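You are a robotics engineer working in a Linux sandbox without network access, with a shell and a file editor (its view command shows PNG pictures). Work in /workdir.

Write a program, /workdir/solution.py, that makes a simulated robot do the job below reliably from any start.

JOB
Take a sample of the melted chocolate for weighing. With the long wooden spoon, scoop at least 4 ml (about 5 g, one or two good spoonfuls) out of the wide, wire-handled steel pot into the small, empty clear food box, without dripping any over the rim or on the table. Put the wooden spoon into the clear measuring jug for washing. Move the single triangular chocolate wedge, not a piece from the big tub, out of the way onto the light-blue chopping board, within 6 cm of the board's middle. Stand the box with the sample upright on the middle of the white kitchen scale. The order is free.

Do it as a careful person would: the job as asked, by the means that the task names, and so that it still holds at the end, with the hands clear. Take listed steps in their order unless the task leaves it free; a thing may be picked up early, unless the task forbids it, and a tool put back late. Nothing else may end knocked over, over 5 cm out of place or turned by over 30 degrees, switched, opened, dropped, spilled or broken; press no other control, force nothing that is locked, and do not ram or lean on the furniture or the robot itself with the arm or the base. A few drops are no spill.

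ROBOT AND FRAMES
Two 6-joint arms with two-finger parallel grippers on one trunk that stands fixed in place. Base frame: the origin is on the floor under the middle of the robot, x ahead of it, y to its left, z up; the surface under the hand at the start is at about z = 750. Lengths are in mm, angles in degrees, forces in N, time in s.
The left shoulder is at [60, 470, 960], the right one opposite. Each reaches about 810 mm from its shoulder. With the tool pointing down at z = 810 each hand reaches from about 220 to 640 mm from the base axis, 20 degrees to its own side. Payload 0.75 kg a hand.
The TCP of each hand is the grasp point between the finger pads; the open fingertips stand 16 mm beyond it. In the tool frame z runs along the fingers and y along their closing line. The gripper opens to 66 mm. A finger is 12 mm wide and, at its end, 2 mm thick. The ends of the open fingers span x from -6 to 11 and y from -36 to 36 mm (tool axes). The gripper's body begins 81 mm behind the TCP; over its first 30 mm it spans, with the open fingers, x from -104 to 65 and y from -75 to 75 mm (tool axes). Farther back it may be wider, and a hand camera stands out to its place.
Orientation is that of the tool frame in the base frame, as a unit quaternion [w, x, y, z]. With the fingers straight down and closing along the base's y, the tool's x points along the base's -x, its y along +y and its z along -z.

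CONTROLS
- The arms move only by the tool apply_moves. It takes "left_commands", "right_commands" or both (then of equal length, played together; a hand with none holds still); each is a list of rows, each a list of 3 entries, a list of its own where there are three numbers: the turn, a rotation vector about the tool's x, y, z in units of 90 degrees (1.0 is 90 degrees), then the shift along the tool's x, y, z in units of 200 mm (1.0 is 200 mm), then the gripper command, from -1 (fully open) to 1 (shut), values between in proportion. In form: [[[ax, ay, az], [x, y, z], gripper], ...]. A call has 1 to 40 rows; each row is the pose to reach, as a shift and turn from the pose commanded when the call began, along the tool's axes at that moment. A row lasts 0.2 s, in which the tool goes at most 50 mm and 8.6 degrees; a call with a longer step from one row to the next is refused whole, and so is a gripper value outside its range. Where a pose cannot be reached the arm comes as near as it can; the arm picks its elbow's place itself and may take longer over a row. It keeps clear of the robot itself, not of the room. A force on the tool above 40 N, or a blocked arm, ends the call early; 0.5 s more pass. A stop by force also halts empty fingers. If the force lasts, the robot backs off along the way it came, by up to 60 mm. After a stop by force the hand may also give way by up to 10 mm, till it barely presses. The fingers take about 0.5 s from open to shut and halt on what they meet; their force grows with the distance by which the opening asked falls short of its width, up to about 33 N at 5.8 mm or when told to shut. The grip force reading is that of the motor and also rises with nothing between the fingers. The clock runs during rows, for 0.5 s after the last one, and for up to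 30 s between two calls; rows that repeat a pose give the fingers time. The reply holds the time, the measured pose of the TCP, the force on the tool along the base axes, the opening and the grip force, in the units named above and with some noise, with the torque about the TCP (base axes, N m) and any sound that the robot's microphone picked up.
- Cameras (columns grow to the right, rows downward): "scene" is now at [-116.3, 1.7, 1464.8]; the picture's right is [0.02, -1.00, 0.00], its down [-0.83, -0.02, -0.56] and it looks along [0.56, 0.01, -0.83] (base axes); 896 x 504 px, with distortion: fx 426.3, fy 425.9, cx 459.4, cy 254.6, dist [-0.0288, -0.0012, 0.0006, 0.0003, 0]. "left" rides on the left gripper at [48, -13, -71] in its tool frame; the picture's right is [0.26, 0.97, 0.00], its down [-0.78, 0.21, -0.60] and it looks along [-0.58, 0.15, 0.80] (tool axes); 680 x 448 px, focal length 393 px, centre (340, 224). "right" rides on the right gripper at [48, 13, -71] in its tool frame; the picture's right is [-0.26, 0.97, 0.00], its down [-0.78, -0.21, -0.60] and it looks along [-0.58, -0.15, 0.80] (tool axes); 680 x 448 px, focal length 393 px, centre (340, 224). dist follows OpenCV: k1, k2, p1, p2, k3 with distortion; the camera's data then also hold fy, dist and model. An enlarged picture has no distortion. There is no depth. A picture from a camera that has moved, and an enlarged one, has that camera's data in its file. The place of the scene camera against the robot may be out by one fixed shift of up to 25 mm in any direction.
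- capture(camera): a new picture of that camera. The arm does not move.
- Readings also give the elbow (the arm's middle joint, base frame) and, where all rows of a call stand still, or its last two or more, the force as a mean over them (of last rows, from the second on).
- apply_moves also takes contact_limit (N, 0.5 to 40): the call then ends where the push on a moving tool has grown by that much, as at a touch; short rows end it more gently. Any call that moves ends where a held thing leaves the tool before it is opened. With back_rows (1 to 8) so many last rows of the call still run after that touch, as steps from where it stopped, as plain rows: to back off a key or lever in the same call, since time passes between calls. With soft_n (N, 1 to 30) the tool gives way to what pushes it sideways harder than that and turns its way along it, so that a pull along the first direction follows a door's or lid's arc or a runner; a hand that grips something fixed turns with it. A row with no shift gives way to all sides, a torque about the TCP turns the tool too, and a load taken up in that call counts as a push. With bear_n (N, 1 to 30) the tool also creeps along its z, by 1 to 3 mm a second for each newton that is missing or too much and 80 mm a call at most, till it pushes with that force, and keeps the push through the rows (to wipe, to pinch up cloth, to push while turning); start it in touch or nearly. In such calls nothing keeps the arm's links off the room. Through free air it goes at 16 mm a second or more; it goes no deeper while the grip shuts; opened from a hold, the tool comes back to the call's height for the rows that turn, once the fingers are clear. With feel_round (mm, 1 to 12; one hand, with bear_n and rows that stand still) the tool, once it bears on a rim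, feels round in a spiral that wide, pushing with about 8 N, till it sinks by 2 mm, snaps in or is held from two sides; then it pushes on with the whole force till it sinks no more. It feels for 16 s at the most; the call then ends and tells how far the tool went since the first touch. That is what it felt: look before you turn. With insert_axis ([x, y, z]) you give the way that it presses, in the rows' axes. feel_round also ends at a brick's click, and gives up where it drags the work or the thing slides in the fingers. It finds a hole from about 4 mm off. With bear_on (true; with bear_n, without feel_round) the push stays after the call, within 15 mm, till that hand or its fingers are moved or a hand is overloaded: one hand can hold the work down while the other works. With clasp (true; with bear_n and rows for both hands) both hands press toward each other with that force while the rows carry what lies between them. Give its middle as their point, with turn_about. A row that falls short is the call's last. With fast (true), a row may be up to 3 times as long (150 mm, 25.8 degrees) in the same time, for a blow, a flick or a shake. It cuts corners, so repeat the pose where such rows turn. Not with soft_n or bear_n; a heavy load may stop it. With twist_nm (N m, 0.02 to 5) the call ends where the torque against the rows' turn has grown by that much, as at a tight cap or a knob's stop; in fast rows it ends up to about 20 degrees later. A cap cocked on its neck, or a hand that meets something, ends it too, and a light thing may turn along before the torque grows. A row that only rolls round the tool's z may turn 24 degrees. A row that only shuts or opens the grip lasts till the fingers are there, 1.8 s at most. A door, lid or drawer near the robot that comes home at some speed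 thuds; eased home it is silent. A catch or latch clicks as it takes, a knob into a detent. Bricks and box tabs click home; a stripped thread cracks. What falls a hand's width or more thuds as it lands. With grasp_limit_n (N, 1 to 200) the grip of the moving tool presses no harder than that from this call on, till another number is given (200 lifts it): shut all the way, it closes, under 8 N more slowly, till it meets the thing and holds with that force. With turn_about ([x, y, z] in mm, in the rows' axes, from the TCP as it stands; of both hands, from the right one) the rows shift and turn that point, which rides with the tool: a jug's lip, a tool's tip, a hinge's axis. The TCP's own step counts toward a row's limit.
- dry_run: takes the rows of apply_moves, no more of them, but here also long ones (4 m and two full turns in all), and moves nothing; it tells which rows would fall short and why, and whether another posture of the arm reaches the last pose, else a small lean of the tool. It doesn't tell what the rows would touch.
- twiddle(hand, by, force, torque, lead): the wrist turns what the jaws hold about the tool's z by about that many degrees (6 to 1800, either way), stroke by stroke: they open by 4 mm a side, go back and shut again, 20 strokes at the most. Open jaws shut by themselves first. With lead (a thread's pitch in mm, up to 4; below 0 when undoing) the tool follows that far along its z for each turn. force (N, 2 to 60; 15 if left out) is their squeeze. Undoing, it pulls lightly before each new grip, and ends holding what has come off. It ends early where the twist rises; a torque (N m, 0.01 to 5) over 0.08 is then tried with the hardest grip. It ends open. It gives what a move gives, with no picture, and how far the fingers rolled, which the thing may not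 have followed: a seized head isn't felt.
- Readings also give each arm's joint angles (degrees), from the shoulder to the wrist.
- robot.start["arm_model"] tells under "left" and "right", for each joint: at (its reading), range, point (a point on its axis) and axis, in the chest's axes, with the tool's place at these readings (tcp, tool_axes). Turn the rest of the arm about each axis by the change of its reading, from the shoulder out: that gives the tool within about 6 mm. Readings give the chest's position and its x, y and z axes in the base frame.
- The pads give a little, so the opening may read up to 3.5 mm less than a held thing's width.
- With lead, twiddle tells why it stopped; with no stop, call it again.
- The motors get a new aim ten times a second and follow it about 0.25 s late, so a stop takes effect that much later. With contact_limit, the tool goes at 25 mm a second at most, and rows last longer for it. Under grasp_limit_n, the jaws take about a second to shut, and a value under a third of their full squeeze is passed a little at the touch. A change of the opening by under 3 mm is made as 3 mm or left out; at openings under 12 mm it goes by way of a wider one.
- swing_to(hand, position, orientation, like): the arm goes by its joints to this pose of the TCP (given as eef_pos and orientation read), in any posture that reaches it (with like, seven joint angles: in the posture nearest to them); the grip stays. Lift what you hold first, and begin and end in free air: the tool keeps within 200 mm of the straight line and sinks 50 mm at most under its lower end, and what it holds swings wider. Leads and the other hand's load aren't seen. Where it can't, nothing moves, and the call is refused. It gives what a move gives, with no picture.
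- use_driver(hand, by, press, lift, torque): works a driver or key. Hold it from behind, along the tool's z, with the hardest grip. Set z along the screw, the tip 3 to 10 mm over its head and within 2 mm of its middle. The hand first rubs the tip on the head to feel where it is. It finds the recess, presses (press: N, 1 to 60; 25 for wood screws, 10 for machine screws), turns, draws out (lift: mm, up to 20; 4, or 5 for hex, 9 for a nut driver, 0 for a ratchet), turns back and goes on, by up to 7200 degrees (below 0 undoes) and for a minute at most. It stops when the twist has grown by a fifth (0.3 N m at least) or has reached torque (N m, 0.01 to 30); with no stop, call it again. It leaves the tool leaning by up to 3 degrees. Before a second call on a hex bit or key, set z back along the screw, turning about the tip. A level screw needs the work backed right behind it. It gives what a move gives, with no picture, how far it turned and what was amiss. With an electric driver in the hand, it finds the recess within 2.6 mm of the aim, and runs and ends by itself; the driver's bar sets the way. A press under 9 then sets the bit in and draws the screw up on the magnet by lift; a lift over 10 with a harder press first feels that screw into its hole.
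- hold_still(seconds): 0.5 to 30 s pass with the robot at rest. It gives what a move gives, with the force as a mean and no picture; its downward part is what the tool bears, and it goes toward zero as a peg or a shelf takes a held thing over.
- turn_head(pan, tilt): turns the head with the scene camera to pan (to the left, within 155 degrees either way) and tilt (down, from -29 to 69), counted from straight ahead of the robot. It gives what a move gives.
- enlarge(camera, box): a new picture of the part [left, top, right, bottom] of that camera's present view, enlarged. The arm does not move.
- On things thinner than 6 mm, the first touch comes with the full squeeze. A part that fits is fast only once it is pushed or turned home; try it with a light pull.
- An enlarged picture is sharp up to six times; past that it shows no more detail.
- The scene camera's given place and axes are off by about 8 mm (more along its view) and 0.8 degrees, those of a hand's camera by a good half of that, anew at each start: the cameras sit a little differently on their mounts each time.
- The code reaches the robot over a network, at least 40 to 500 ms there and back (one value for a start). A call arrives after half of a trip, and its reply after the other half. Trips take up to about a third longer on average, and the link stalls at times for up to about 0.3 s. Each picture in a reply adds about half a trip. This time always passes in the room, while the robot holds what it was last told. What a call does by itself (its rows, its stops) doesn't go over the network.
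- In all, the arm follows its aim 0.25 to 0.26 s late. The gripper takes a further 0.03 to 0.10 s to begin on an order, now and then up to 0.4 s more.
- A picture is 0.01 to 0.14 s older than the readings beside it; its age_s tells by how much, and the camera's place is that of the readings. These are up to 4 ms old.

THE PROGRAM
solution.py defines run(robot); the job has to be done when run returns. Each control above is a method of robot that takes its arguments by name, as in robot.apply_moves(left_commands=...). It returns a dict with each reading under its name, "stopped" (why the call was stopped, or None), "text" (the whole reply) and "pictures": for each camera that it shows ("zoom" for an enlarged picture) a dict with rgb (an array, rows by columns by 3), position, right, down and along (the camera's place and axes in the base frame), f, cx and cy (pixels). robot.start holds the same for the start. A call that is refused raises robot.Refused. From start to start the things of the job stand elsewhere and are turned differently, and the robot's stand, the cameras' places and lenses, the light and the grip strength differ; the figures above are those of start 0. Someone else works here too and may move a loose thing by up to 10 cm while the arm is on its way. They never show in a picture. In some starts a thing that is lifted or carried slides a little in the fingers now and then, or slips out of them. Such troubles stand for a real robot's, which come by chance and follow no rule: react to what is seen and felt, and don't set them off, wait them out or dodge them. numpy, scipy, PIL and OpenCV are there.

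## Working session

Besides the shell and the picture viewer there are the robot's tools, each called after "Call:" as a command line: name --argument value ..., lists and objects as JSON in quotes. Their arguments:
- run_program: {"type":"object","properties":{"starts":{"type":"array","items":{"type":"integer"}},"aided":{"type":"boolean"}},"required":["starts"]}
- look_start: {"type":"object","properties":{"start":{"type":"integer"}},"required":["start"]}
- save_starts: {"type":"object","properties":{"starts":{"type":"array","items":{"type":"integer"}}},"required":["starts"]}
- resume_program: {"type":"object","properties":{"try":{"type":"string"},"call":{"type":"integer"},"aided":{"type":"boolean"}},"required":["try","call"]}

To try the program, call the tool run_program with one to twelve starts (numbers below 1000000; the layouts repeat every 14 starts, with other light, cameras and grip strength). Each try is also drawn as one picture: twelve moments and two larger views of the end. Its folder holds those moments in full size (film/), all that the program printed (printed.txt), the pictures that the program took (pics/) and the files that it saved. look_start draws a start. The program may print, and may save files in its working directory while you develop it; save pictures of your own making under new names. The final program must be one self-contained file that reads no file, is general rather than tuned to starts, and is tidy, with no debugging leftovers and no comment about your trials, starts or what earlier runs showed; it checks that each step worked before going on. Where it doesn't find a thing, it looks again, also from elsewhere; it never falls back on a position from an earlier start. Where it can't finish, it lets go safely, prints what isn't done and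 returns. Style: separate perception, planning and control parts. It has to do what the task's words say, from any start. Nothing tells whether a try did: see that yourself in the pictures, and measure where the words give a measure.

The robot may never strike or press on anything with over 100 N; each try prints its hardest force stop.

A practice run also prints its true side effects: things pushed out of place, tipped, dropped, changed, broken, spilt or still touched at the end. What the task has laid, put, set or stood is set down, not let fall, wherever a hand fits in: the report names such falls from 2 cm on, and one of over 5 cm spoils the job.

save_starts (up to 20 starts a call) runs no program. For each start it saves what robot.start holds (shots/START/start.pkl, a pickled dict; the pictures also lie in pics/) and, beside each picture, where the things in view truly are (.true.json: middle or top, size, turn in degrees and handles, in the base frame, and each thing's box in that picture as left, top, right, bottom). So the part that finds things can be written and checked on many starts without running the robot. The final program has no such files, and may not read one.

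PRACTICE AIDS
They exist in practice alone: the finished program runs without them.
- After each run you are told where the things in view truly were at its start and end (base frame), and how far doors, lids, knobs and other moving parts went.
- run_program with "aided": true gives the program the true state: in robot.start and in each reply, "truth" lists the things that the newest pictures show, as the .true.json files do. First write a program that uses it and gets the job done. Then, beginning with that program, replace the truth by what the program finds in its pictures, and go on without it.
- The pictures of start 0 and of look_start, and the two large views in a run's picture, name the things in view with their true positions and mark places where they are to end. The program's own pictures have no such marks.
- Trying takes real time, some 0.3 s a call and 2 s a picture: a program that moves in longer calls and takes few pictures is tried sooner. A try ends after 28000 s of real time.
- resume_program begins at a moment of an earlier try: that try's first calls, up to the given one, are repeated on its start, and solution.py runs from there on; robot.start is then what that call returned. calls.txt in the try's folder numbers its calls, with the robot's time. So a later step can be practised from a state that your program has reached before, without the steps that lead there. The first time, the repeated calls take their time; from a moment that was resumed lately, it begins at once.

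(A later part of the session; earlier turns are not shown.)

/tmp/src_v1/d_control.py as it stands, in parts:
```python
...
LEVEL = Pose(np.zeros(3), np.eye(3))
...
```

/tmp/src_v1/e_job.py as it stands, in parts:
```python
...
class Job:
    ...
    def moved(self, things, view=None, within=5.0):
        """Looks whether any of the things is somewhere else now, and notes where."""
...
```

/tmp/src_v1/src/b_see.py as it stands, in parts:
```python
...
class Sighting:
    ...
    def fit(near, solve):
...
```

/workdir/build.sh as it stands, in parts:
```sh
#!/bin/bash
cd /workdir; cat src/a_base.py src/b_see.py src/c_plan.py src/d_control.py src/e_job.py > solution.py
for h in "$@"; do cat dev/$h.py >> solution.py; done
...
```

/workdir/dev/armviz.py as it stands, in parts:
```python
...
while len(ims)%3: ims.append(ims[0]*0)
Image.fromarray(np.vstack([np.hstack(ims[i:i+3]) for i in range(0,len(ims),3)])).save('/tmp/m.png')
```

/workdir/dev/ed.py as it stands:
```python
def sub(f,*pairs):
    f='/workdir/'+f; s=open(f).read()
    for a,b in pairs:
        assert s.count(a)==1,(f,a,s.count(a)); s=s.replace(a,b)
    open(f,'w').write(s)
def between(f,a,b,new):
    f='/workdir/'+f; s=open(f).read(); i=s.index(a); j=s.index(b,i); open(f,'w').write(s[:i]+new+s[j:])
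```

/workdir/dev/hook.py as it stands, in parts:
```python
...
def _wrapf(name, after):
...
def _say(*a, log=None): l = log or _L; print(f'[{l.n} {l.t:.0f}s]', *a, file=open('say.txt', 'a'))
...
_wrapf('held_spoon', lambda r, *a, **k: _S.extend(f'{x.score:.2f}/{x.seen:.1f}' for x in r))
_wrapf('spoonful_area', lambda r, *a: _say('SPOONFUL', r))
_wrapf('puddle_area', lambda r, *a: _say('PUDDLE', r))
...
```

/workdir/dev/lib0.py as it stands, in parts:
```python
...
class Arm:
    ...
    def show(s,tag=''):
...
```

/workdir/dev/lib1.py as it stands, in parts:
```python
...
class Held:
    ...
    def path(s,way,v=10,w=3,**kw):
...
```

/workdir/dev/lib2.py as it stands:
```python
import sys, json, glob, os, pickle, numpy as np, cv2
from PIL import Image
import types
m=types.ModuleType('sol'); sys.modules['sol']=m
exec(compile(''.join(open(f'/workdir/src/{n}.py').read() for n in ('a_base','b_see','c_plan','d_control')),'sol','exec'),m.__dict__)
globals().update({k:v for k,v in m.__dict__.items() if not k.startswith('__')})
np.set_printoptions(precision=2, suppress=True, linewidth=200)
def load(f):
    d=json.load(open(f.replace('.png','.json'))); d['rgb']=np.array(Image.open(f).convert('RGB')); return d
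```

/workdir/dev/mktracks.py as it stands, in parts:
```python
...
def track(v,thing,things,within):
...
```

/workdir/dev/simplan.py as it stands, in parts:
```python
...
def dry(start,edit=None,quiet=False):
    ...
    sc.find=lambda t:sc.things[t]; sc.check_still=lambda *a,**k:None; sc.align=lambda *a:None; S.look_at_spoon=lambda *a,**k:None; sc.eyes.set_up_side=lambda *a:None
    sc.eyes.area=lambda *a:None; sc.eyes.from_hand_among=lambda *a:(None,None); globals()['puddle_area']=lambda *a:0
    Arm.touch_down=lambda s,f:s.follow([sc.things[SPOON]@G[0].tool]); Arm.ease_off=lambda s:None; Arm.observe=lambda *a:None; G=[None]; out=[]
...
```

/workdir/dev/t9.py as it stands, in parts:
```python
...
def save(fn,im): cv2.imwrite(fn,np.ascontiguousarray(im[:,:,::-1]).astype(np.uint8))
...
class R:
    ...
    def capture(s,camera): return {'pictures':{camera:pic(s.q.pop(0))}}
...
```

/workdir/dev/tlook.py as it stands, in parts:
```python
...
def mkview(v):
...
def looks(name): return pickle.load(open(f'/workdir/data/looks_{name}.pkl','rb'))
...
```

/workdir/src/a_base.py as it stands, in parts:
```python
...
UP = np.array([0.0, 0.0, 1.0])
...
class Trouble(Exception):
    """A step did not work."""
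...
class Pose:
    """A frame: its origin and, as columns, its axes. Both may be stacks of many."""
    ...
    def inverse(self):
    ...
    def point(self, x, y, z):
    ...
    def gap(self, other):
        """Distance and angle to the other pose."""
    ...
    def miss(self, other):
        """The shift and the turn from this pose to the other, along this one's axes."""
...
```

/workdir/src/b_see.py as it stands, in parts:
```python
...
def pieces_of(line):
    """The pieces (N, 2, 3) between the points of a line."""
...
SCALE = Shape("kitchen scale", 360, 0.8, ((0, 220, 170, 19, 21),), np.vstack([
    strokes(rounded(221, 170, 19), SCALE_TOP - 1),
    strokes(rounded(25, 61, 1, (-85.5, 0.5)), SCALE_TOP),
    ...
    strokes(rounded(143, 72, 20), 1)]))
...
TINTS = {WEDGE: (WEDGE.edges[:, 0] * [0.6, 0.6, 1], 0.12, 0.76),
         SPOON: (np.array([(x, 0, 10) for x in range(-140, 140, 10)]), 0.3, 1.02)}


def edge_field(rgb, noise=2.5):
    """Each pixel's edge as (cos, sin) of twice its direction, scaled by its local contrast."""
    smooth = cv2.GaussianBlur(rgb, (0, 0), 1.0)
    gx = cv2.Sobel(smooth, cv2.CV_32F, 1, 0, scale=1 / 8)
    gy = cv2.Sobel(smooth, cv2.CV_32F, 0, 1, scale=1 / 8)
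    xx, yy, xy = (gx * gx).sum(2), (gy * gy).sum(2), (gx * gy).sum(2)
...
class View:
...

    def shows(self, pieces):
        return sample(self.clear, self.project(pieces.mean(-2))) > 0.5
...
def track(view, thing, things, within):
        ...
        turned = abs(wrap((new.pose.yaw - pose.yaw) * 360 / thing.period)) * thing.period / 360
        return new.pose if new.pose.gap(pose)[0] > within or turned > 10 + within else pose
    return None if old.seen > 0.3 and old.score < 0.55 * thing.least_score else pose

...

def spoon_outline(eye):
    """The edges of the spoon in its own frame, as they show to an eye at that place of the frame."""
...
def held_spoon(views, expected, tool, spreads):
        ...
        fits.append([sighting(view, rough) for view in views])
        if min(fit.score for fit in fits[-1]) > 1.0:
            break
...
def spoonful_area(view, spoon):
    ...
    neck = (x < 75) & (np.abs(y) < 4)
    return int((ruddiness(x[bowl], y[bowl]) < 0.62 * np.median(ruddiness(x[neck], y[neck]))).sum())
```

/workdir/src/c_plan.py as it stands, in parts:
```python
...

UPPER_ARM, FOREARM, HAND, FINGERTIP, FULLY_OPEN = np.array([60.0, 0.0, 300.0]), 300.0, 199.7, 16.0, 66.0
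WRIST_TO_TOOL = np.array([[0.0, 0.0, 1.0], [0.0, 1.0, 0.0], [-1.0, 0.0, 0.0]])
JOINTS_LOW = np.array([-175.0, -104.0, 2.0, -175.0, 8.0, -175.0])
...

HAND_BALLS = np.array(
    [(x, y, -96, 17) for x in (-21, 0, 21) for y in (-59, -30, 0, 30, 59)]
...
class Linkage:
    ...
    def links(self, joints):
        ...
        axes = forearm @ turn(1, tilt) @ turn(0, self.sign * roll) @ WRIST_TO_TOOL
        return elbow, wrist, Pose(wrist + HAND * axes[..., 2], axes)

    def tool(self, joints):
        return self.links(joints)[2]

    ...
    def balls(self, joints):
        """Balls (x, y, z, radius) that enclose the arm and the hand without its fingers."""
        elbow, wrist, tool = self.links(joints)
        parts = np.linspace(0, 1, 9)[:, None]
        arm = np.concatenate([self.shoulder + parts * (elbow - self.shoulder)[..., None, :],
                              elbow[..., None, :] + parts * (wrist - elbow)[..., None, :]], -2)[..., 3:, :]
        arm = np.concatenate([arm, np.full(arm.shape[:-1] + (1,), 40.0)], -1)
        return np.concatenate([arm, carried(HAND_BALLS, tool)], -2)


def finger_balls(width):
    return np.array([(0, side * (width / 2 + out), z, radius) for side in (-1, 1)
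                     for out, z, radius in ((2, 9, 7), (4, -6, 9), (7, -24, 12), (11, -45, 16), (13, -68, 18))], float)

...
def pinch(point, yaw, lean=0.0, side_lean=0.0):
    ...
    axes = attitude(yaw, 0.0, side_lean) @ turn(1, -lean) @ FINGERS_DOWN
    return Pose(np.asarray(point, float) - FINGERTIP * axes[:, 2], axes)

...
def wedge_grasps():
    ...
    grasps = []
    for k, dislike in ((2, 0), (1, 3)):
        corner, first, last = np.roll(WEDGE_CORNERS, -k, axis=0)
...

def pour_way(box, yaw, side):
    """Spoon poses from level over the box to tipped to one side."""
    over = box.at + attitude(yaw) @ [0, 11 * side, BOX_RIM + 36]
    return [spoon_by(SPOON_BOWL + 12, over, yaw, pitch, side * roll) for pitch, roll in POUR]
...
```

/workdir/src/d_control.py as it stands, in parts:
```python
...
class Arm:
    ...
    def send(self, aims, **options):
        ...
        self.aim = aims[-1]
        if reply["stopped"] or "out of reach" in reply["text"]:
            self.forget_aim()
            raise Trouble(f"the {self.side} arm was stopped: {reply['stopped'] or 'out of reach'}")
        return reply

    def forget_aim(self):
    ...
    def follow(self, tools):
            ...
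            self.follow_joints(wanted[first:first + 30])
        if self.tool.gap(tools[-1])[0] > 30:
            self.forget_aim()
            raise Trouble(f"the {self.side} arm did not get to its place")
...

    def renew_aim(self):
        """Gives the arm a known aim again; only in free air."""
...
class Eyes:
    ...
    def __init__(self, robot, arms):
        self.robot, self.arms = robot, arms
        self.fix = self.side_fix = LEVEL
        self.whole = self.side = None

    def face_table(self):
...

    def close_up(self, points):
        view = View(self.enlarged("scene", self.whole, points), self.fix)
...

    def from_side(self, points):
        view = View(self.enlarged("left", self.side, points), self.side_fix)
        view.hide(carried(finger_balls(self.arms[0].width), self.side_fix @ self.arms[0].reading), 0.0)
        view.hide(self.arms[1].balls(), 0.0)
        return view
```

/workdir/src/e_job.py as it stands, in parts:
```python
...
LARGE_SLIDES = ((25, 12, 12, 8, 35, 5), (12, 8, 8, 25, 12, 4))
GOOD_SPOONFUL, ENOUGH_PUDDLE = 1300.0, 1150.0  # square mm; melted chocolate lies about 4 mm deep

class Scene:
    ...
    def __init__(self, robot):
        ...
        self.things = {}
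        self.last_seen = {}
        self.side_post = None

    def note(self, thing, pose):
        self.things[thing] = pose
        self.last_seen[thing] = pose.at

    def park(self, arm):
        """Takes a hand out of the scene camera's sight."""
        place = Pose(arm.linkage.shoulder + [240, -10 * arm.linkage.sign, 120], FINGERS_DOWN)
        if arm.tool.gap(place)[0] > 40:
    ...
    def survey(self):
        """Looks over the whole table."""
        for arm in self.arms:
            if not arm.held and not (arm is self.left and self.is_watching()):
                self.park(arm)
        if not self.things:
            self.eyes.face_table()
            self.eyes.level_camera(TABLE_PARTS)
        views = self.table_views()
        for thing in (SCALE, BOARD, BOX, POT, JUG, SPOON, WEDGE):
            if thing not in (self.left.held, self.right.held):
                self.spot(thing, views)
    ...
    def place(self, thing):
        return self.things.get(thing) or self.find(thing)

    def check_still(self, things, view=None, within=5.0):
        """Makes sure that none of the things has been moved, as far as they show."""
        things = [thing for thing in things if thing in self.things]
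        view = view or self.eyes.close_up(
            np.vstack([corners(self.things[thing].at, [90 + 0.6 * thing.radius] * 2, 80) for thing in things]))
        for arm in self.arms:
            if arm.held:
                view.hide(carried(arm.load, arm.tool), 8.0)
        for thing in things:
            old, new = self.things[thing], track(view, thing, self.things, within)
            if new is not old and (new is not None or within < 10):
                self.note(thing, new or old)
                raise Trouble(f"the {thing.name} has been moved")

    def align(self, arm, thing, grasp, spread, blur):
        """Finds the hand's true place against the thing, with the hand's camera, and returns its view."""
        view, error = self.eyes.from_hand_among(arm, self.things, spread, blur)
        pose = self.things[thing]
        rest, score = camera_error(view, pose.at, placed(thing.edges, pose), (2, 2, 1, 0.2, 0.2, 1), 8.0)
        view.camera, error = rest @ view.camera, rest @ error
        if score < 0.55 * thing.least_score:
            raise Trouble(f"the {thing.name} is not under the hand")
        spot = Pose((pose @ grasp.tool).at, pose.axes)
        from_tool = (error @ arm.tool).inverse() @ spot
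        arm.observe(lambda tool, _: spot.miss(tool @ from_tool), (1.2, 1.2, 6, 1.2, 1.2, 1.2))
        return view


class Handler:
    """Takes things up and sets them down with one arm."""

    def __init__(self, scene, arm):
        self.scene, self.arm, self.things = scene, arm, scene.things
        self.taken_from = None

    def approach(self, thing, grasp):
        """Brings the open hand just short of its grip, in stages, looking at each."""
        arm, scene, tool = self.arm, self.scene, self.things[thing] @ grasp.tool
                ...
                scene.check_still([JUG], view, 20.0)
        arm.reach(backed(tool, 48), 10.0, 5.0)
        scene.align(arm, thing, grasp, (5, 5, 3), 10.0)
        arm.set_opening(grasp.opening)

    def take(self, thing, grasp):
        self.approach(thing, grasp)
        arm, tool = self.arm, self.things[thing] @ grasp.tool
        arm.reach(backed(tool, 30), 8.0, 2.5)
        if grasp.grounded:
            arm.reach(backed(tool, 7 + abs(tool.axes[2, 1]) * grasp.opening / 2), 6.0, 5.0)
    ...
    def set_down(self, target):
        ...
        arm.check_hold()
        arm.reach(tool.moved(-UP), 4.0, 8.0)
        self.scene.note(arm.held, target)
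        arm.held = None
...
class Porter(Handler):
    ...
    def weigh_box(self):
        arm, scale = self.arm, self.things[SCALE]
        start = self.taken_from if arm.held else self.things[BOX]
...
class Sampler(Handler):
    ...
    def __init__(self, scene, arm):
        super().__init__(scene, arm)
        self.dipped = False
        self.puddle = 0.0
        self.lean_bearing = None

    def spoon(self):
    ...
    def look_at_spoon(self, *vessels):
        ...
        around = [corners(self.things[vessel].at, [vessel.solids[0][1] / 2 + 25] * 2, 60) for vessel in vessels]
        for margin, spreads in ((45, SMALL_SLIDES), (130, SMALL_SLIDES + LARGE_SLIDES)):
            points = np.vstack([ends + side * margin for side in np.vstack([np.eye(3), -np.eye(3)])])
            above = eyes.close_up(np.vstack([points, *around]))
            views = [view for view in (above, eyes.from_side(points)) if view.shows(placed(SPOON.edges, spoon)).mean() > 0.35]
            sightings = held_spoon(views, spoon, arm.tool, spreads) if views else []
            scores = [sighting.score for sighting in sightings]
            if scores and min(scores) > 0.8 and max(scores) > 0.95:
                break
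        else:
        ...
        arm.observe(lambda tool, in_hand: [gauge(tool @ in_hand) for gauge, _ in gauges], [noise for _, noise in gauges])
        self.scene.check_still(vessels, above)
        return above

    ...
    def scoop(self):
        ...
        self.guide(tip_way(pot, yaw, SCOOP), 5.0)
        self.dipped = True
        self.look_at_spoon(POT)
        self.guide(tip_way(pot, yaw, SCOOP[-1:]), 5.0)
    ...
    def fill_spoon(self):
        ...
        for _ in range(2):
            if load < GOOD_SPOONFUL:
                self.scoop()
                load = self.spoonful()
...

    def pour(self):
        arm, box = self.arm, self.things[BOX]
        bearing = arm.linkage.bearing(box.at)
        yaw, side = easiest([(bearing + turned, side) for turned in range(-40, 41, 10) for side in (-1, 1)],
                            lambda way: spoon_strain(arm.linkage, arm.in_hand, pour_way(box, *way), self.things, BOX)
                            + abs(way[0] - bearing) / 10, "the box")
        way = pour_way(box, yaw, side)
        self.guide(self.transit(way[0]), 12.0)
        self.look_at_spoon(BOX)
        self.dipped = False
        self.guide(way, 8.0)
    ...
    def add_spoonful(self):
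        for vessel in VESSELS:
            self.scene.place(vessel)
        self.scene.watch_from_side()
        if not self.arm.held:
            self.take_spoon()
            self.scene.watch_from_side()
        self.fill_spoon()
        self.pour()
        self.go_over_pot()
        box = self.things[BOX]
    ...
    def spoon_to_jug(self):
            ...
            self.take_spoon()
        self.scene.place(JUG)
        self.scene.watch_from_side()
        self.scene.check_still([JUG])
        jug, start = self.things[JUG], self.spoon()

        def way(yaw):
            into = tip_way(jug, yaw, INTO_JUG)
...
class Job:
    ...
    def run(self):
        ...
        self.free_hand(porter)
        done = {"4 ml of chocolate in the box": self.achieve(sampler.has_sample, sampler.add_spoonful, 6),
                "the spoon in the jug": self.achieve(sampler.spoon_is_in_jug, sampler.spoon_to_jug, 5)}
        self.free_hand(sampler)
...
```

```bash
cd /workdir; cp -r src /tmp/src_027; python3 - <<'E'
exec(open('/workdir/dev/ed.py').read())
sub('src/b_see.py',
("""         SPOON: (np.array([(x, 0, 10) for x in range(-140, 140, 10)]), 0.3, 1.02)}
""","""         SPOON: (np.array([(x, 0, 10) for x in range(-140, 140, 10)]), 0.3, 1.02)}
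FINGER_OUTLINE = np.array([[14.8, 16.1, -16], [8.1, 2.8, 16], [8.1, 0, 16], [-1.4, 0, 16], [-19.2, 4.8, -34]])


def finger_outlines(width):
    \"\"\"The fingers' outlines as the hand's camera sees them, in the tool's frame.\"\"\"
    return [(FINGER_OUTLINE + [0, width / 2, 0]) * [1, side, 1] for side in (-1, 1)]
"""),
("""    def shows(self, pieces):""","""    def hide_fingers(self, width):
        \"\"\"The same for the fingers, in a view that is given in the tool's frame.\"\"\"
        for outline in finger_outlines(width):
            pixels = self.project(outline)
            pixels[[0, -1]] += 8 * (pixels[[0, -1]] - pixels[[1, -2]])
            cv2.fillPoly(self.clear, [pixels.astype(np.int32)], 0)
            cv2.polylines(self.clear, [pixels.astype(np.int32)], False, 0, int(3 / self.pixel_size(outline[2])))
        self.fields = {}

    def shows(self, pieces):"""),
("""        return new.pose if new.pose.gap(pose)[0] > within or turned > 10 + within else pose
""","""        return new.pose if new.pose.gap(pose)[0] > within or turned > 3 * within and new.seen > 0.85 else pose
"""),
("""def spoon_outline(eye):""","""def mount_error(view, width):
    \"\"\"The same for a hand's camera on its mount, from the fingers in a view that is given in the tool's frame.\"\"\"
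    pieces = np.vstack([pieces_of(np.linspace(outline[k], outline[k + 1], count))
                        for outline in finger_outlines(width) for k, count in ((0, 14), (2, 9), (3, 16))])

    def errors(batch):
        return swivel(view.camera.at, np.concatenate([batch[..., :3] @ view.camera.axes.T, batch[..., 3:]], -1))

    def merit(batch, narrowing):
        return view.support(placed(pieces, errors(batch).inverse()), 4.0 * max(narrowing, 0.3)).mean(-1)

    best, score = best_fit(merit, (4, 4, 8, 0.25, 0.25, 0.25), 20000, 6)
    return errors(best), score


def spoon_outline(eye):"""),
("""        if min(fit.score for fit in fits[-1]) > 1.0:""","""        if np.mean([fit.score for fit in fits[-1]]) > 0.98:"""),
("""much less ruddy than the bare wood of its neck.\"\"\"""","""much less ruddy than its bare wood.\"\"\""""),
("""    return int((ruddiness(x[bowl], y[bowl]) < 0.62 * np.median(ruddiness(x[neck], y[neck]))).sum())""",
"""    wood = max(np.median(ruddiness(x[neck], y[neck])), np.percentile(ruddiness(x[bowl], y[bowl]), 90))
    return int((ruddiness(x[bowl], y[bowl]) < 0.62 * wood).sum())"""),
)
E
cat > dev/fing3.py <<'E'
exec(open('/workdir/dev/lib2.py').read())
import time
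def rd(r,side):
    w,x,y,z=r[side+'_orientation']; return Pose(np.array(r[side+'_eef_pos']),Rotation.from_quat([x,y,z,w]).as_matrix())
if len(sys.argv)==1:
  out=[]
  for n in range(20):
    st=pickle.load(open(f'/workdir/shots/{n}/start.pkl','rb'))
    for side in ('left','right'):
        v=View(st['pictures'][side],rd(st,side).inverse()); t=time.time(); e,s=mount_error(v,st[side+'_gripper_width']); out.append(f'{n}{side[0]} {s:.2f} {(e.point(*v.camera.at)-v.camera.at).round()}')
  print('; '.join(out),time.time()-t)
for d in sys.argv[1:]:
    st,calls=pickle.load(open(d+'/calls.pkl','rb')); files=[f for f in sorted(glob.glob(d+'/pics/*.png')) if not os.path.basename(f).startswith('000')]
    fi=0; last=st; L=[(d+f'/pics/000_{s}.png',s,st) for s in ('left','right')]
    for name,kw,r in calls:
        if 'left_eef_pos' in r: last=r
        for c,p in r['pictures'].items():
            if c in('left','right'): L.append((files[fi],c,last))
            fi+=1
    for sd in ('left','right'):
        o=[]
        for f,side,r in [l for l in L if l[1]==sd][:7]:
            v=View(load(f),rd(r,side).inverse()); e,s=mount_error(v,r[side+'_gripper_width']); o.append(f"w{r[side+'_gripper_width']:.0f} {s:.2f} {(e.point(*v.camera.at)-v.camera.at).round(1)}")
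        print(d[-7:],sd,'; '.join(o))
E
python3 dev/fing3.py; python3 dev/fing3.py runs/027_start{28,33,34,36}
```

```text
0l 1.20 [ 5.  3. -5.]; 0r 1.02 [-1. -1. -1.]; 1l 0.96 [-2. -0.  3.]; 1r 1.04 [-4.  1.  8.]; 2l 1.21 [-1.  0. -1.]; 2r 0.78 [-10.   6.   2.]; 3l 1.11 [-1. -1.  5.]; 3r 1.29 [ 9. -0.  1.]; 4l 1.11 [-3. -2. -2.]; 4r 1.11 [-8.  1.  0.]; 5l 1.34 [ 3. -1. -7.]; 5r 1.21 [-3. -1.  1.]; 6l 1.20 [-3.  0.  3.]; 6r 1.11 [ 2.  4. -5.]; 7l 1.19 [ 1. -0.  3.]; 7r 1.27 [4. 7. 1.]; 8l 1.14 [ -0.   4. -10.]; 8r 1.10 [-0. -3.  1.]; 9l 1.02 [-4. -1.  8.]; 9r 1.00 [ 9. -0. -7.]; 10l 1.24 [1. 4. 0.]; 10r 1.06 [ 5. -2. -9.]; 11l 1.12 [ 6. -0. -5.]; 11r 0.99 [-6. -1.  5.]; 12l 1.22 [-2. -3. -1.]; 12r 1.13 [-5. -4. -2.]; 13l 1.05 [-1. -2. -4.]; 13r 1.05 [ 1. -4. -5.]; 14l 1.28 [-0.  2.  1.]; 14r 1.04 [-4. -1. -2.]; 15l 1.11 [ 1.  1. -3.]; 15r 1.12 [ 1. -1.  6.]; 16l 1.05 [-3. -0. -3.]; 16r 1.07 [ 1. -0.  0.]; 17l 1.09 [-1.  4.  4.]; 17r 1.26 [ 4. -3. -1.]; 18l 1.24 [ 4. -3. -4.]; 18r 1.24 [-5.  2.  3.]; 19l 1.36 [-0.  0.  1.]; 19r 1.06 [ 13.   5. -13.] 0.21775507926940918
start28 left w66 1.13 [-0.8  5.3  5.2]; w66 1.16 [-0.8  4.8  5.4]; w66 1.19 [-1.1  4.5  5. ]; w66 1.06 [-0.4  5.3  5.3]; w66 0.86 [-0.8  4.3  5.3]; w66 1.14 [-0.3  4.7  4.9]
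start28 right w66 1.10 [ 0.8  4.6 -4.4]; w66 1.01 [ 0.8  4.  -4.1]; w44 1.16 [ 0.5  4.4 -4.8]; w44 1.06 [ 0.5  4.4 -3.9]; w66 1.07 [ 1.4  4.1 -4.2]; w44 0.91 [ 2.4  3.7 -5.6]; w44 0.97 [ 1.5  3.6 -4.4]
start33 left w66 1.31 [ 1.1  1.8 -2.9]; w66 1.13 [ 0.8  2.  -3.2]; w66 1.28 [ 0.5  1.9 -3.4]; w66 1.19 [ 0.5  2.  -3.3]; w66 1.11 [ 1.   1.7 -4. ]; w66 1.04 [ 0.8  1.1 -3.5]
start33 right w66 1.05 [-7.1 -0.1  1.1]; w66 0.97 [-7.5 -0.8  2.3]; w44 0.85 [-7.1  0.   1.9]; w44 1.01 [-7.6  0.3  1.4]
start34 left w66 1.25 [-3.1 -4.2  1.6]; w66 1.08 [-3.  -4.7  0.5]; w66 1.13 [-2.7 -4.7  1.2]; w66 1.14 [-2.8 -3.7  1.2]; w66 1.37 [-3.3 -3.5  1. ]; w66 1.34 [-3.  -4.1  1.6]
start34 right w66 1.11 [-4.9  1.6  1.5]; w66 0.97 [-4.4  2.4  1.1]; w44 0.97 [-3.5  2.1  1.8]; w44 0.81 [-4.2  2.2  1.1]; w66 1.04 [-4.2  2.6  1.2]; w44 0.71 [-4.4  2.   3. ]; w44 0.74 [-3.2  2.6  0.2]
start36 left w66 1.14 [0.9 4.7 4.1]; w66 1.05 [0.6 4.8 4.1]; w66 1.03 [1.  4.3 4.1]; w66 1.05 [1.3 4.8 4.1]; w66 1.05 [1.9 5.2 3.8]; w66 1.10 [1.4 5.  4.1]; w66 1.05 [1.1 5.2 4.2]
start36 right w66 1.09 [-1.8 -0.9  2.4]; w66 1.15 [-1.9 -1.8  2.6]; w44 1.13 [-2.4 -0.4  1.3]; w44 1.09 [-2.2 -0.8  0.8]
```

```bash
cd /workdir; python3 - <<'E'
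exec(open('/workdir/dev/ed.py').read())
sub('src/c_plan.py',
("""UPPER_ARM, FOREARM, HAND, FINGERTIP, FULLY_OPEN = np.array([60.0, 0.0, 300.0]), 300.0, 199.7, 16.0, 66.0
""","""UPPER_ARM, FOREARM, HAND = np.array([60.0, 0.0, 300.0]), 300.0, 199.7
FINGERTIPS, FULLY_OPEN = np.array([3.0, 0.0, 16.0]), 66.0
"""),
("""HAND_BALLS = np.array(""","""FOREARM_BALLS = np.array([(x, 0, 0, 40) for x in range(0, 301, 50)] + [(x, 0, -35, 38) for x in (190, 230)], float)
HAND_BALLS = np.array("""),
("""        \"\"\"Elbow, wrist and tool.\"\"\"""","""        \"\"\"The poses of the forearm and the tool.\"\"\""""),
("""        return elbow, wrist, Pose(wrist + HAND * axes[..., 2], axes)""","""        return Pose(elbow, forearm), Pose(wrist + HAND * axes[..., 2], axes)"""),
("return self.links(joints)[2]","return self.links(joints)[1]"),
("""        elbow, wrist, tool = self.links(joints)
        parts = np.linspace(0, 1, 9)[:, None]
        arm = np.concatenate([self.shoulder + parts * (elbow - self.shoulder)[..., None, :],
                              elbow[..., None, :] + parts * (wrist - elbow)[..., None, :]], -2)[..., 3:, :]
        arm = np.concatenate([arm, np.full(arm.shape[:-1] + (1,), 40.0)], -1)
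        return np.concatenate([arm, carried(HAND_BALLS, tool)], -2)
""","""        forearm, tool = self.links(joints)
        upper = self.shoulder + np.linspace(0.4, 0.85, 4)[:, None] * (forearm.at - self.shoulder)[..., None, :]
        upper = np.concatenate([upper, np.full(upper.shape[:-1] + (1,), 40.0)], -1)
        return np.concatenate([upper, carried(FOREARM_BALLS, forearm), carried(HAND_BALLS, tool)], -2)
"""),
("""    return np.array([(0, side * (width / 2 + out), z, radius) for side in (-1, 1)
                     for out, z, radius in ((2, 9, 7), (4, -6, 9), (7, -24, 12), (11, -45, 16), (13, -68, 18))], float)""",
"""    return np.array([(0, side * (width / 2 + out), z, radius) for side in (-1, 1)
                     for out, z, radius in ((2, 9, 7), (5, -6, 10), (9, -24, 14), (14, -45, 18), (17, -68, 20))], float)"""),
("np.asarray(point, float) - FINGERTIP * axes[:, 2]","np.asarray(point, float) - axes @ FINGERTIPS"),
("((2, 0), (1, 3))","((2, 0), (1, 6))"),
("""def pour_way(box, yaw, side):
    \"\"\"Spoon poses from level over the box to tipped to one side.\"\"\"
    over = box.at""","""def pour_way(vessel, yaw, side):
    \"\"\"Spoon poses from level over the box or the pot to tipped to one side.\"\"\"
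    over = vessel.at"""),
)
sub('src/d_control.py',
("""        if reply["stopped"] or "out of reach" in reply["text"]:
            self.forget_aim()
            raise Trouble(f"the {self.side} arm was stopped: {reply['stopped'] or 'out of reach'}")
        return reply
""","""        self.aim_known = self.aim_known and "out of reach" not in reply["text"]
        if reply["stopped"]:
            self.forget_aim()
            raise Trouble(f"the {self.side} arm was stopped: {reply['stopped']}")
"""),
("""        if self.tool.gap(tools[-1])[0] > 30:
""","""        distance, angle = self.tool.gap(tools[-1])
        if distance > 30 or angle > 8:
"""),
("""    def renew_aim(self):""","""    def lower(self, depth):
        \"\"\"Goes down once, without pressing on if something is in the way.\"\"\"
        self.send(through([self.aim, self.aim.moved(-UP * depth)], 4.0))

    def renew_aim(self):"""),
("""        self.fix = self.side_fix = LEVEL
        self.whole = self.side = None
""","""        self.fix = LEVEL
        self.mounts = {arm: (LEVEL, 0.6) for arm in arms}
        self.whole = self.side = self.side_tool = None
"""),
)
between('src/d_control.py',"    def close_up(self, points):","\x00" if 0 else "    def from_side(self, points):",'''    def close_up(self, points, margin=4.0):
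        view = View(self.enlarged("scene", self.whole, points), self.fix)
        for arm in self.arms:
            view.hide(arm.balls(), margin)
        return view

    def area(self, centre, reach, height=90.0):
        return self.close_up(corners(centre, reach, height))

    def hand_view(self, arm, picture, tool):
        view = View(picture, self.mounts[arm][0] @ arm.reading.inverse())
        view.hide_fingers(arm.width)
        view.camera = tool @ view.camera
        return view

    def from_hand(self, arm):
        """A picture of a hand's camera. Until its place on the mount is sure, the fingers in it are used to find that."""
        picture = self.robot.capture(camera=arm.side)["pictures"][arm.side]
        if self.mounts[arm][1] < 0.9:
            self.mounts[arm] = max(self.mounts[arm], mount_error(View(picture, arm.reading.inverse()), arm.width),
                                   key=lambda mount: mount[1])
        return self.hand_view(arm, picture, arm.tool)

    def from_hand_among(self, arm, things, spread=(14, 14, 6), blur=14.0):
        """A picture of a hand's camera, whose place is corrected by the things in it, and that correction."""
        view = self.from_hand(arm)
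        error = camera_error(view, arm.tool.at, all_edges(things), (*spread, 3, 3, 3), blur)[0] if things else LEVEL
        view.camera = error @ view.camera
        return view, error

    def set_up_side(self, things, nearest):
        """Finds out where the left hand's camera looks from, by the things and most exactly by one of them."""
        arm = self.arms[0]
        self.side, error = self.from_hand_among(arm, things)
        self.side_tool = error @ arm.tool
        pieces = placed(nearest.edges, things[nearest])
        view = self.from_side(pieces.reshape(-1, 3))
        error, score = camera_error(view, things[nearest].at, pieces, (2, 2, 2, 0.2, 0.2, 0.2), 14.0)
        self.side_tool = error @ self.side_tool
        if score < 0.7 * nearest.least_score:
            raise Trouble(f"the {nearest.name} is not to be seen from the side")

''')
s=open('src/d_control.py').read(); i=s.index("    def from_side(self, points):")
open('src/d_control.py','w').write(s[:i]+'''    def from_side(self, points):
        view = self.hand_view(self.arms[0], self.enlarged("left", self.side, points), self.side_tool)
        view.hide(self.arms[1].balls(), 0.0)
        return view


''')
sub('src/e_job.py',
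("""        self.last_seen = {}
        self.side_post = None

    def note(self, thing, pose):
        self.things[thing] = pose
        self.last_seen[thing] = pose.at
""","""        self.last_seen = {}
        self.missed_at = {}
        self.missing = set()
        self.side_post = None

    def note(self, thing, pose):
        self.things[thing] = pose
        self.last_seen[thing] = pose.at
        self.missing.discard(thing)
"""),
("""        for arm in self.arms:
            if not arm.held and not (arm is self.left and self.is_watching()):
                self.park(arm)
        if not self.things:
            self.eyes.face_table()
            self.eyes.level_camera(TABLE_PARTS)
""","""        for arm in self.arms:
            if not self.things:
                self.eyes.from_hand(arm)
            if not arm.held and not (arm is self.left and self.is_watching()):
                self.park(arm)
        if not self.things:
            self.eyes.face_table()
            self.eyes.level_camera(TABLE_PARTS)
"""),
("""        return self.things.get(thing) or self.find(thing)
""","""        return self.things[thing] if thing in self.things and thing not in self.missing else self.find(thing)
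"""),
)
between('src/e_job.py',"    def check_still(","class Handler:",'''    def check_still(self, things, view=None, within=5.0):
        """Makes sure that none of the things has been moved, as far as they show.

        A thing that was missed once and then found where it had been is hard to see, and is judged less strictly.
        """
        things = [thing for thing in things if thing in self.things]
        view = view or self.eyes.close_up(
            np.vstack([corners(self.things[thing].at, [90 + 0.6 * thing.radius] * 2, 80) for thing in things]), 18.0)
        for arm in self.arms:
            if arm.held:
                view.hide(carried(arm.load, arm.tool), 8.0)
        for thing in things:
            old = self.things[thing]
            elusive = thing in self.missed_at and max(self.missed_at[thing].gap(old)) < 5
            new = track(view, thing, self.things, 25.0 if elusive else within)
            if new is not old and (new is not None or within < 10 and not elusive):
                self.missed_at[thing] = old
                self.note(thing, new or old)
                self.missing.add(thing)
                raise Trouble(f"the {thing.name} has been moved")

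    def align(self, arm, thing, grasp, spread, blur):
        """Finds the hand's true place against the thing, with the hand's camera, and returns its view."""
        view, error = self.eyes.from_hand_among(arm, self.things, spread, blur)
        pose = self.things[thing]
        rest, score = camera_error(view, pose.at, placed(thing.edges, pose), (2, 2, 1, 0.2, 0.2, 1), 8.0)
        view.camera, error = rest @ view.camera, rest @ error
        self.check_still([thing], view, 12.0)
        if score < 0.55 * thing.least_score:
            raise Trouble(f"the {thing.name} is not under the hand")
        spot = Pose((pose @ grasp.tool).at, pose.axes)
        from_tool = (error @ arm.tool).inverse() @ spot
        arm.observe(lambda tool, _: spot.miss(tool @ from_tool), (1.2, 1.2, 3, 1.2, 1.2, 1.2))
        return view


''')
sub('src/e_job.py',
("""        arm.reach(backed(tool, 48), 10.0, 5.0)
        scene.align(arm, thing, grasp, (5, 5, 3), 10.0)
        arm.set_opening(grasp.opening)

    def take(self, thing, grasp):
        self.approach(thing, grasp)
        arm, tool = self.arm, self.things[thing] @ grasp.tool
        arm.reach(backed(tool, 30), 8.0, 2.5)
""","""        arm.reach(backed(tool, 55), 10.0, 5.0)
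        scene.align(arm, thing, grasp, (5, 5, 3), 10.0)
        arm.set_opening(grasp.opening)
        arm.reach(backed(tool, 32), 8.0, 2.5)
        scene.align(arm, thing, grasp, (2.5, 2.5, 2), 8.0)

    def take(self, thing, grasp):
        self.approach(thing, grasp)
        arm, tool = self.arm, self.things[thing] @ grasp.tool
"""),
("""        arm.reach(tool.moved(-UP), 4.0, 8.0)
""","""        arm.lower(arm.tool.at[2] - tool.at[2] + 1)
"""),
("""        self.dipped = False
        self.puddle = 0.0
""","""        self.dipped = False
        self.dips = 0
        self.puddle = 0.0
"""),
("""        for margin, spreads in ((45, SMALL_SLIDES), (130, SMALL_SLIDES + LARGE_SLIDES)):""",
"""        for margin, spreads, least_score in ((45, SMALL_SLIDES, 0.88), (130, SMALL_SLIDES + LARGE_SLIDES, 0.72)):"""),
("""placed(SPOON.edges, spoon)).mean() > 0.35]""","""placed(SPOON.edges, spoon)).mean() > 0.2]"""),
("""            scores = [sighting.score for sighting in sightings]
            if scores and min(scores) > 0.8 and max(scores) > 0.95:
""","""            if sightings and np.mean([sighting.score for sighting in sightings]) > least_score:
"""),
("""        self.scene.check_still(vessels, above)
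""","""        above.hide(arm.balls(), 12.0)
        self.scene.check_still(vessels, above)
"""),
("""        self.dipped = True
""","""        self.dipped, self.dips = True, self.dips + 1
"""),
("""            if load < GOOD_SPOONFUL:
""","""            if load < GOOD_SPOONFUL and self.dips < MOST_DIPS:
"""),
("""    def pour(self):
        arm, box = self.arm, self.things[BOX]
        bearing = arm.linkage.bearing(box.at)
""","""    def pour(self, vessel):
        arm, place = self.arm, self.scene.place(vessel)
        bearing = arm.linkage.bearing(place.at)
"""),
("""pour_way(box, *way), self.things, BOX)
                            + abs(way[0] - bearing) / 10, "the box")
        way = pour_way(box, yaw, side)
        self.guide(self.transit(way[0]), 12.0)
        self.look_at_spoon(BOX)
""","""pour_way(place, *way), self.things, vessel)
                            + abs(way[0] - bearing) / 10, f"the {vessel.name}")
        way = pour_way(place, yaw, side)
        self.guide(self.transit(way[0]), 12.0)
        self.look_at_spoon(vessel)
"""),
("""        self.pour()
""","""        self.pour(BOX)
"""),
("""        self.scene.watch_from_side()
        self.scene.check_still([JUG])
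""","""        self.scene.watch_from_side()
        if self.dipped:
            self.pour(POT)
        self.scene.check_still([JUG])
"""),
("GOOD_SPOONFUL, ENOUGH","MOST_DIPS = 5\nGOOD_SPOONFUL, ENOUGH"),
("sampler.add_spoonful, 6)","sampler.add_spoonful, 10)"),
("sampler.spoon_to_jug, 5)","sampler.spoon_to_jug, 7)"),
)
E
./build.sh; sed -n '/def away/,$p' dev/simplan.py | tail -22; time python3 dev/simplan.py 2>&1 | cut -c1-250 | tail -20
```

```text
    def away():
        n=len(b.trace); sc.park(sc.right); jug=sc.things[JUG]; a=attitude(S.lean_bearing); L=Linkage('right'); tools=stack([p for _,p in b.trace[n:]])
        balls=np.concatenate([L.balls(L.joints(tools)),carried(finger_balls(36),tools)],1).reshape(-1,4); gaps=[]
        for d in range(-60,61,20):
            a=attitude(S.lean_bearing+d)
            for u in (-45,-24):
                tip=jug.at+a@[u,0,6]; ax=unit(jug.at+a@[53,0,144]-tip); pts=tip+np.arange(150,300,10)[:,None]*ax
                gaps.append((np.linalg.norm(balls[:,None,:3]-pts,axis=2)-balls[:,3:]-6).min())
        out.append(f'gap {min(gaps):.0f}')
    ok=True
    for f in (looks,P.move_wedge,lambda:sc.park(sc.left),S.add_spoonful,S.add_spoonful,S.spoon_to_jug,away,lambda:sc.park(sc.left),P.weigh_box,lambda:sc.park(sc.left)):
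        n=len(b.trace)
        try: f()
        except Trouble as e: out.append(f'FAIL {f.__name__} {e}'); ok=False; break
        if len(b.trace)>n and f.__name__!='<lambda>':
            k=b.trace[-1][0]; q=Linkage(k).joints(stack([p for kk,p in b.trace[n:] if kk==k])); out.append(f'{f.__name__[:6]}:{q[:,4].min():.0f}-{q[:,4].max():.0f}')
    if not quiet: print(start,f'{b.t:.0f}s cpu {time.time()-t0:.0f}s',*out)
    return ok,out
if __name__=='__main__':
    for s in range(14): dry(s)
Traceback (most recent call last):
  File "/workdir/dev/simplan.py", line 58, in <module>
    for s in range(14): dry(s)
                        ~~~^^^
  File "/workdir/dev/simplan.py", line 51, in dry
    try: f()
         ~^^
  File "<string>", line 1637, in add_spoonful
  File "<string>", line 1608, in fill_spoon
  File "<string>", line 1601, in spoonful
  File "<string>", line 589, in spoonful_area
  File "<string>", line 583, in ruddiness
AttributeError: 'NoneType' object has no attribute 'rgb'
real	0m1.043s
user	0m1.206s
sys	0m0.034s
```

```bash
cd /workdir; python3 - <<'E'
exec(open('/workdir/dev/ed.py').read())
sub('src/b_see.py',("or turned > 3 * within and new.seen > 0.85 else pose","or turned > 15 and within < 10 and new.seen > 0.85 else pose"))
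sub('src/e_job.py',
("""                self.missed_at[thing] = old
                self.note(thing, new or old)
                self.missing.add(thing)
""","""                self.missed_at[thing] = old
                if new is None:
                    self.missing.add(thing)
                else:
                    self.note(thing, new)
"""),
("""        for vessel in VESSELS:
            self.scene.place(vessel)
        self.scene.watch_from_side()
""","""        for vessel in (POT, BOX):
            self.scene.place(vessel)
        self.scene.watch_from_side()
"""),
("""        self.scene.place(JUG)
        self.scene.watch_from_side()
        if self.dipped:
            self.pour(POT)
        self.scene.check_still([JUG])
""","""        if self.dipped:
            self.scene.watch_from_side()
            self.pour(POT)
        if JUG in self.scene.missing:
            self.scene.park(arm)
        self.scene.place(JUG)
        self.scene.watch_from_side()
        self.scene.check_still([JUG])
"""),
("arm, scale = self.arm, self.things[SCALE]","arm, scale = self.arm, self.scene.place(SCALE)"),
)
sub('dev/simplan.py',("globals()['puddle_area']=lambda *a:0","globals()['puddle_area']=lambda *a:0; globals()['spoonful_area']=lambda *a:2000"))
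sub('dev/hook.py',("_wrapf('spoonful_area'","_wrapf('mount_error', lambda r, v, w: _say('mount', round(r[1], 2), r[0].point(*v.camera.at) - v.camera.at))\n_wrapf('spoonful_area'"))
E
./build.sh; time python3 dev/simplan.py 2>&1 | cut -c1-250 | tail -20
cat > dev/tfull.py <<'E'
exec(open('/workdir/dev/tlook.py').read().split("if __name__")[0])
for name in sys.argv[1:]:
    print(name,[spoonful_area(mkview(r['views'][0]),Pose(*r['after'])) if r.get('ok',True) else (spoonful_area(mkview(r['views'][0]),Pose(*r['before'])),) for r in looks(name)])
E
python3 dev/tfull.py 021_start14 021_start25 023_start15 024_start25 025_start16 026_start15 027_start{28,33,34,36}
```

```text
0 246s cpu 1s looks:94-100 wedge[-5,-7 z0.47,-0.03] move_w:20-94 spoon[-58,3 z0.14,-0.26] add_sp:46-106 add_sp:47-106 spoon_:55-105 gap 23 away:94-105 d box[3,-42 z0.00,0.00] weigh_:45-94
1 239s cpu 1s looks:94-100 wedge[1,-8 z-0.47,0.03] move_w:36-98 spoon[-76,0 z0.28,0.00] add_sp:29-107 add_sp:38-107 spoon_:59-106 gap 47 away:94-106 d box[-3,-42 z0.00,0.00] weigh_:48-94
2 237s cpu 1s looks:94-100 wedge[1,-8 z-0.47,0.03] move_w:54-94 spoon[-44,1 z0.28,-0.08] add_sp:35-103 add_sp:38-103 spoon_:60-99 gap 21 away:94-99 d box[3,-42 z0.00,0.00] weigh_:47-94
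3 242s cpu 1s looks:94-100 wedge[-5,-7 z0.47,-0.03] move_w:20-94 spoon[-42,-1 z0.14,0.09] add_sp:23-106 add_sp:45-106 spoon_:65-105 gap 61 away:94-105 d box[3,-42 z0.00,0.00] weigh_:45-94
4 245s cpu 1s looks:94-100 wedge[1,-8 z-0.47,0.03] move_w:54-94 spoon[-44,1 z0.28,-0.08] add_sp:35-103 add_sp:40-103 spoon_:60-99 gap 21 away:94-99 d box[3,-42 z0.00,0.00] weigh_:43-94
5 233s cpu 1s looks:94-100 wedge[1,-8 z-0.47,0.03] move_w:54-94 spoon[-60,0 z0.28,0.00] add_sp:34-108 add_sp:39-108 spoon_:60-104 gap 34 away:94-104 d box[3,-42 z0.00,0.00] weigh_:47-94
6 252s cpu 2s looks:94-100 wedge[1,-8 z-0.47,0.03] move_w:54-94 spoon[-44,1 z0.28,-0.08] add_sp:40-103 add_sp:40-103 spoon_:60-99 gap 21 away:94-99 d box[3,-42 z0.00,0.00] weigh_:43-94
7 252s cpu 2s looks:94-100 wedge[1,-8 z-0.47,0.03] move_w:54-94 spoon[-44,0 z0.28,0.00] add_sp:37-102 add_sp:37-102 spoon_:58-104 gap 25 away:94-104 d box[3,-42 z0.00,0.00] weigh_:43-94
8 241s cpu 1s looks:94-100 wedge[1,-8 z-0.47,0.03] move_w:36-98 spoon[-60,2 z0.28,-0.17] add_sp:39-107 add_sp:39-107 spoon_:58-101 gap 29 away:94-101 d box[3,-42 z0.00,0.00] weigh_:52-94
9 244s cpu 1s looks:94-100 wedge[1,-8 z-0.47,0.03] move_w:36-98 spoon[-76,0 z0.28,0.00] add_sp:29-107 add_sp:37-107 spoon_:59-106 gap 47 away:94-106 d box[3,-42 z0.00,0.00] weigh_:52-94
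10 244s cpu 2s looks:94-100 wedge[1,-8 z-0.47,0.03] move_w:54-94 spoon[-60,-1 z0.28,0.08] add_sp:21-108 add_sp:39-108 spoon_:60-106 gap 72 away:94-106 d box[3,-42 z0.00,0.00] weigh_:43-94
11 231s cpu 1s looks:94-100 wedge[1,-8 z-0.47,0.03] move_w:54-94 spoon[-60,3 z0.28,-0.25] add_sp:46-106 add_sp:46-106 spoon_:53-102 gap 23 away:94-102 d box[3,-42 z0.00,0.00] weigh_:47-94
12 246s cpu 1s looks:94-100 wedge[1,-8 z-0.47,0.03] move_w:54-94 spoon[-44,0 z0.28,0.00] add_sp:37-102 add_sp:37-102 spoon_:58-102 gap 25 away:94-102 d box[3,-42 z0.00,0.00] weigh_:47-94
13 239s cpu 2s looks:94-100 wedge[1,-8 z-0.47,0.03] move_w:36-98 spoon[-44,-1 z0.28,0.08] add_sp:24-107 add_sp:39-107 spoon_:59-106 gap 71 away:94-106 d box[-3,-42 z0.00,0.00] weigh_:47-94
021_start14 [1582, 381, 1592, 1344, 1040, 910, 824, 1089, 999, 1505, 943, 2591, 1585, 690]
021_start25 [48, 85, 1807, 1969, 1975, 50, 2, 1158, 12, 3, 21, 23, 6, 949, 10, 3]
023_start15 [69, 151, 359]
024_start25 [0, 21, 1640, 1727, 1727, 115, 10, 254, 17, 5, 120, 96]
025_start16 [7, 40, 1737, 1793, 1788, 132, 49, 853, 3, 0, 113, 188]
026_start15 [5, 68, 1752, 1898, 2023, 277, 199]
027_start28 [298, 13, (1762,), 1849, (2089,), (1995,), 679, 263]
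027_start33 [0, 39, 1796, 1964, 2003, 25, 0, 1211]
027_start34 [0, 18, 1499, 1526, 1564, 175, 0, 7]
027_start36 [85, 96, 1758, 672, 1277, 716, 1816, (1777,), 1769, 913, 1463, 1763, 1915, (1856,), (1840,), (1840,), (1833,), (1829,), 1617, 740]
real	0m21.918s
user	0m22.043s
sys	0m0.034s
```

```bash
cd /workdir; cat > dev/showbowl.py <<'E'
exec(open('/workdir/dev/tlook.py').read().split("if __name__")[0])
ims=[]
for a in sys.argv[1:]:
    name,ks=a.split(':')
    for k in ks.split(','):
        r=looks(name)[int(k)]; v=mkview(r['views'][0]); sp=Pose(*r['after' if r.get('ok',True) else 'before'])
        y,x=np.mgrid[-40:40:.4,30:160:.4]; px=v.project(sp.place(np.dstack([x,y,np.full(x.shape,8.)])))
        im=np.clip(sample(v.rgb,px)*1.2,0,255).astype(np.uint8); cv2.ellipse(im,(int((107-30)/.4),100),(int(42.4*.9/.4),int(24*.9/.4)),0,0,360,(0,255,0),1)
        cv2.putText(im,f'{name[-2:]}:{k} {spoonful_area(v,sp)}',(4,16),0,.55,(255,255,0),2); ims.append(im)
while len(ims)%5: ims.append(ims[0]*0)
Image.fromarray(np.vstack([np.hstack(ims[i:i+5]) for i in range(0,len(ims),5)])).save('/tmp/m.png')
E
python3 dev/showbowl.py 027_start36:2,3,4,5,8,9,10,18,19 027_start28:0,3,6 027_start33:3,7 027_start34:3; grep -h -E 'look|SPOONFUL' runs/027_start36/say.txt | cut -c1-200 | head -8
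```

```text
[75 145s] look pot 1.00/0.8 0.95/0.9 surprise [ -4.1  -4.5 -10. ] tip [ 28.   -0.3 137.7] pitch 11.2 tilt 16 err [ 2.3 -0.5  0.7] true tilt 14 hold [  2.  -0.   0. -10.   2.   2.]
[78 150s] look pot 1.11/0.7 1.13/1.0 surprise [ 1.7 -3.5  0.3] tip [29.9 -1.9 66.7] pitch 36.5 tilt 37 err [ 2.3 -0.4  0.1] true tilt 37 hold [  2.   0.   1. -12.   2.   2.]
[82 159s] look pot 1.00/0.6 0.98/0.7 surprise [ 5.5  1.2 -4.3] tip [46.6 -3.  66.1] pitch 4.4 tilt 13 err [ 5.9  1.3 -0.4] true tilt 8 hold [ -3.  -0.   2. -23.   3.   4.]
[87 170s] look pot 1.14/0.7 surprise [ 0.  -1.9 -0.4] tip [40.6 -1.8 90.7] pitch 1.3 tilt 1 err [ 4.9 -0.8 -0.9] true tilt 6 hold [ -3.  -0.   2. -23.   3.   4.]
[87 170s] SPOONFUL 4
[90 175s] look pot 1.11/0.7 surprise [ 0.4 -0.2  0.8] tip [ 35.2   0.4 119.1] pitch 8.2 tilt 8 err [ 5.  -0.  -0.7] true tilt 10 hold [ -2.  -0.   2. -23.   3.   4.]
[93 180s] look pot 1.20/0.5 1.00/0.9 surprise [ 0.7 -3.8  2.1] tip [29.  -2.4 73. ] pitch 36.0 tilt 36 err [ 3.5 -0.  -0.6] true tilt 37 hold [ -1.  -0.   2. -24.   4.   5.]
[97 190s] look pot 0.98/0.7 surprise [-1.   1.6 -1.9] tip [41.7  3.3 69. ] pitch 3.5 tilt 4 err [ 5.2 -0.1 -0.9] true tilt 5 hold [  0.  -0.   2. -24.   4.   5.]
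```

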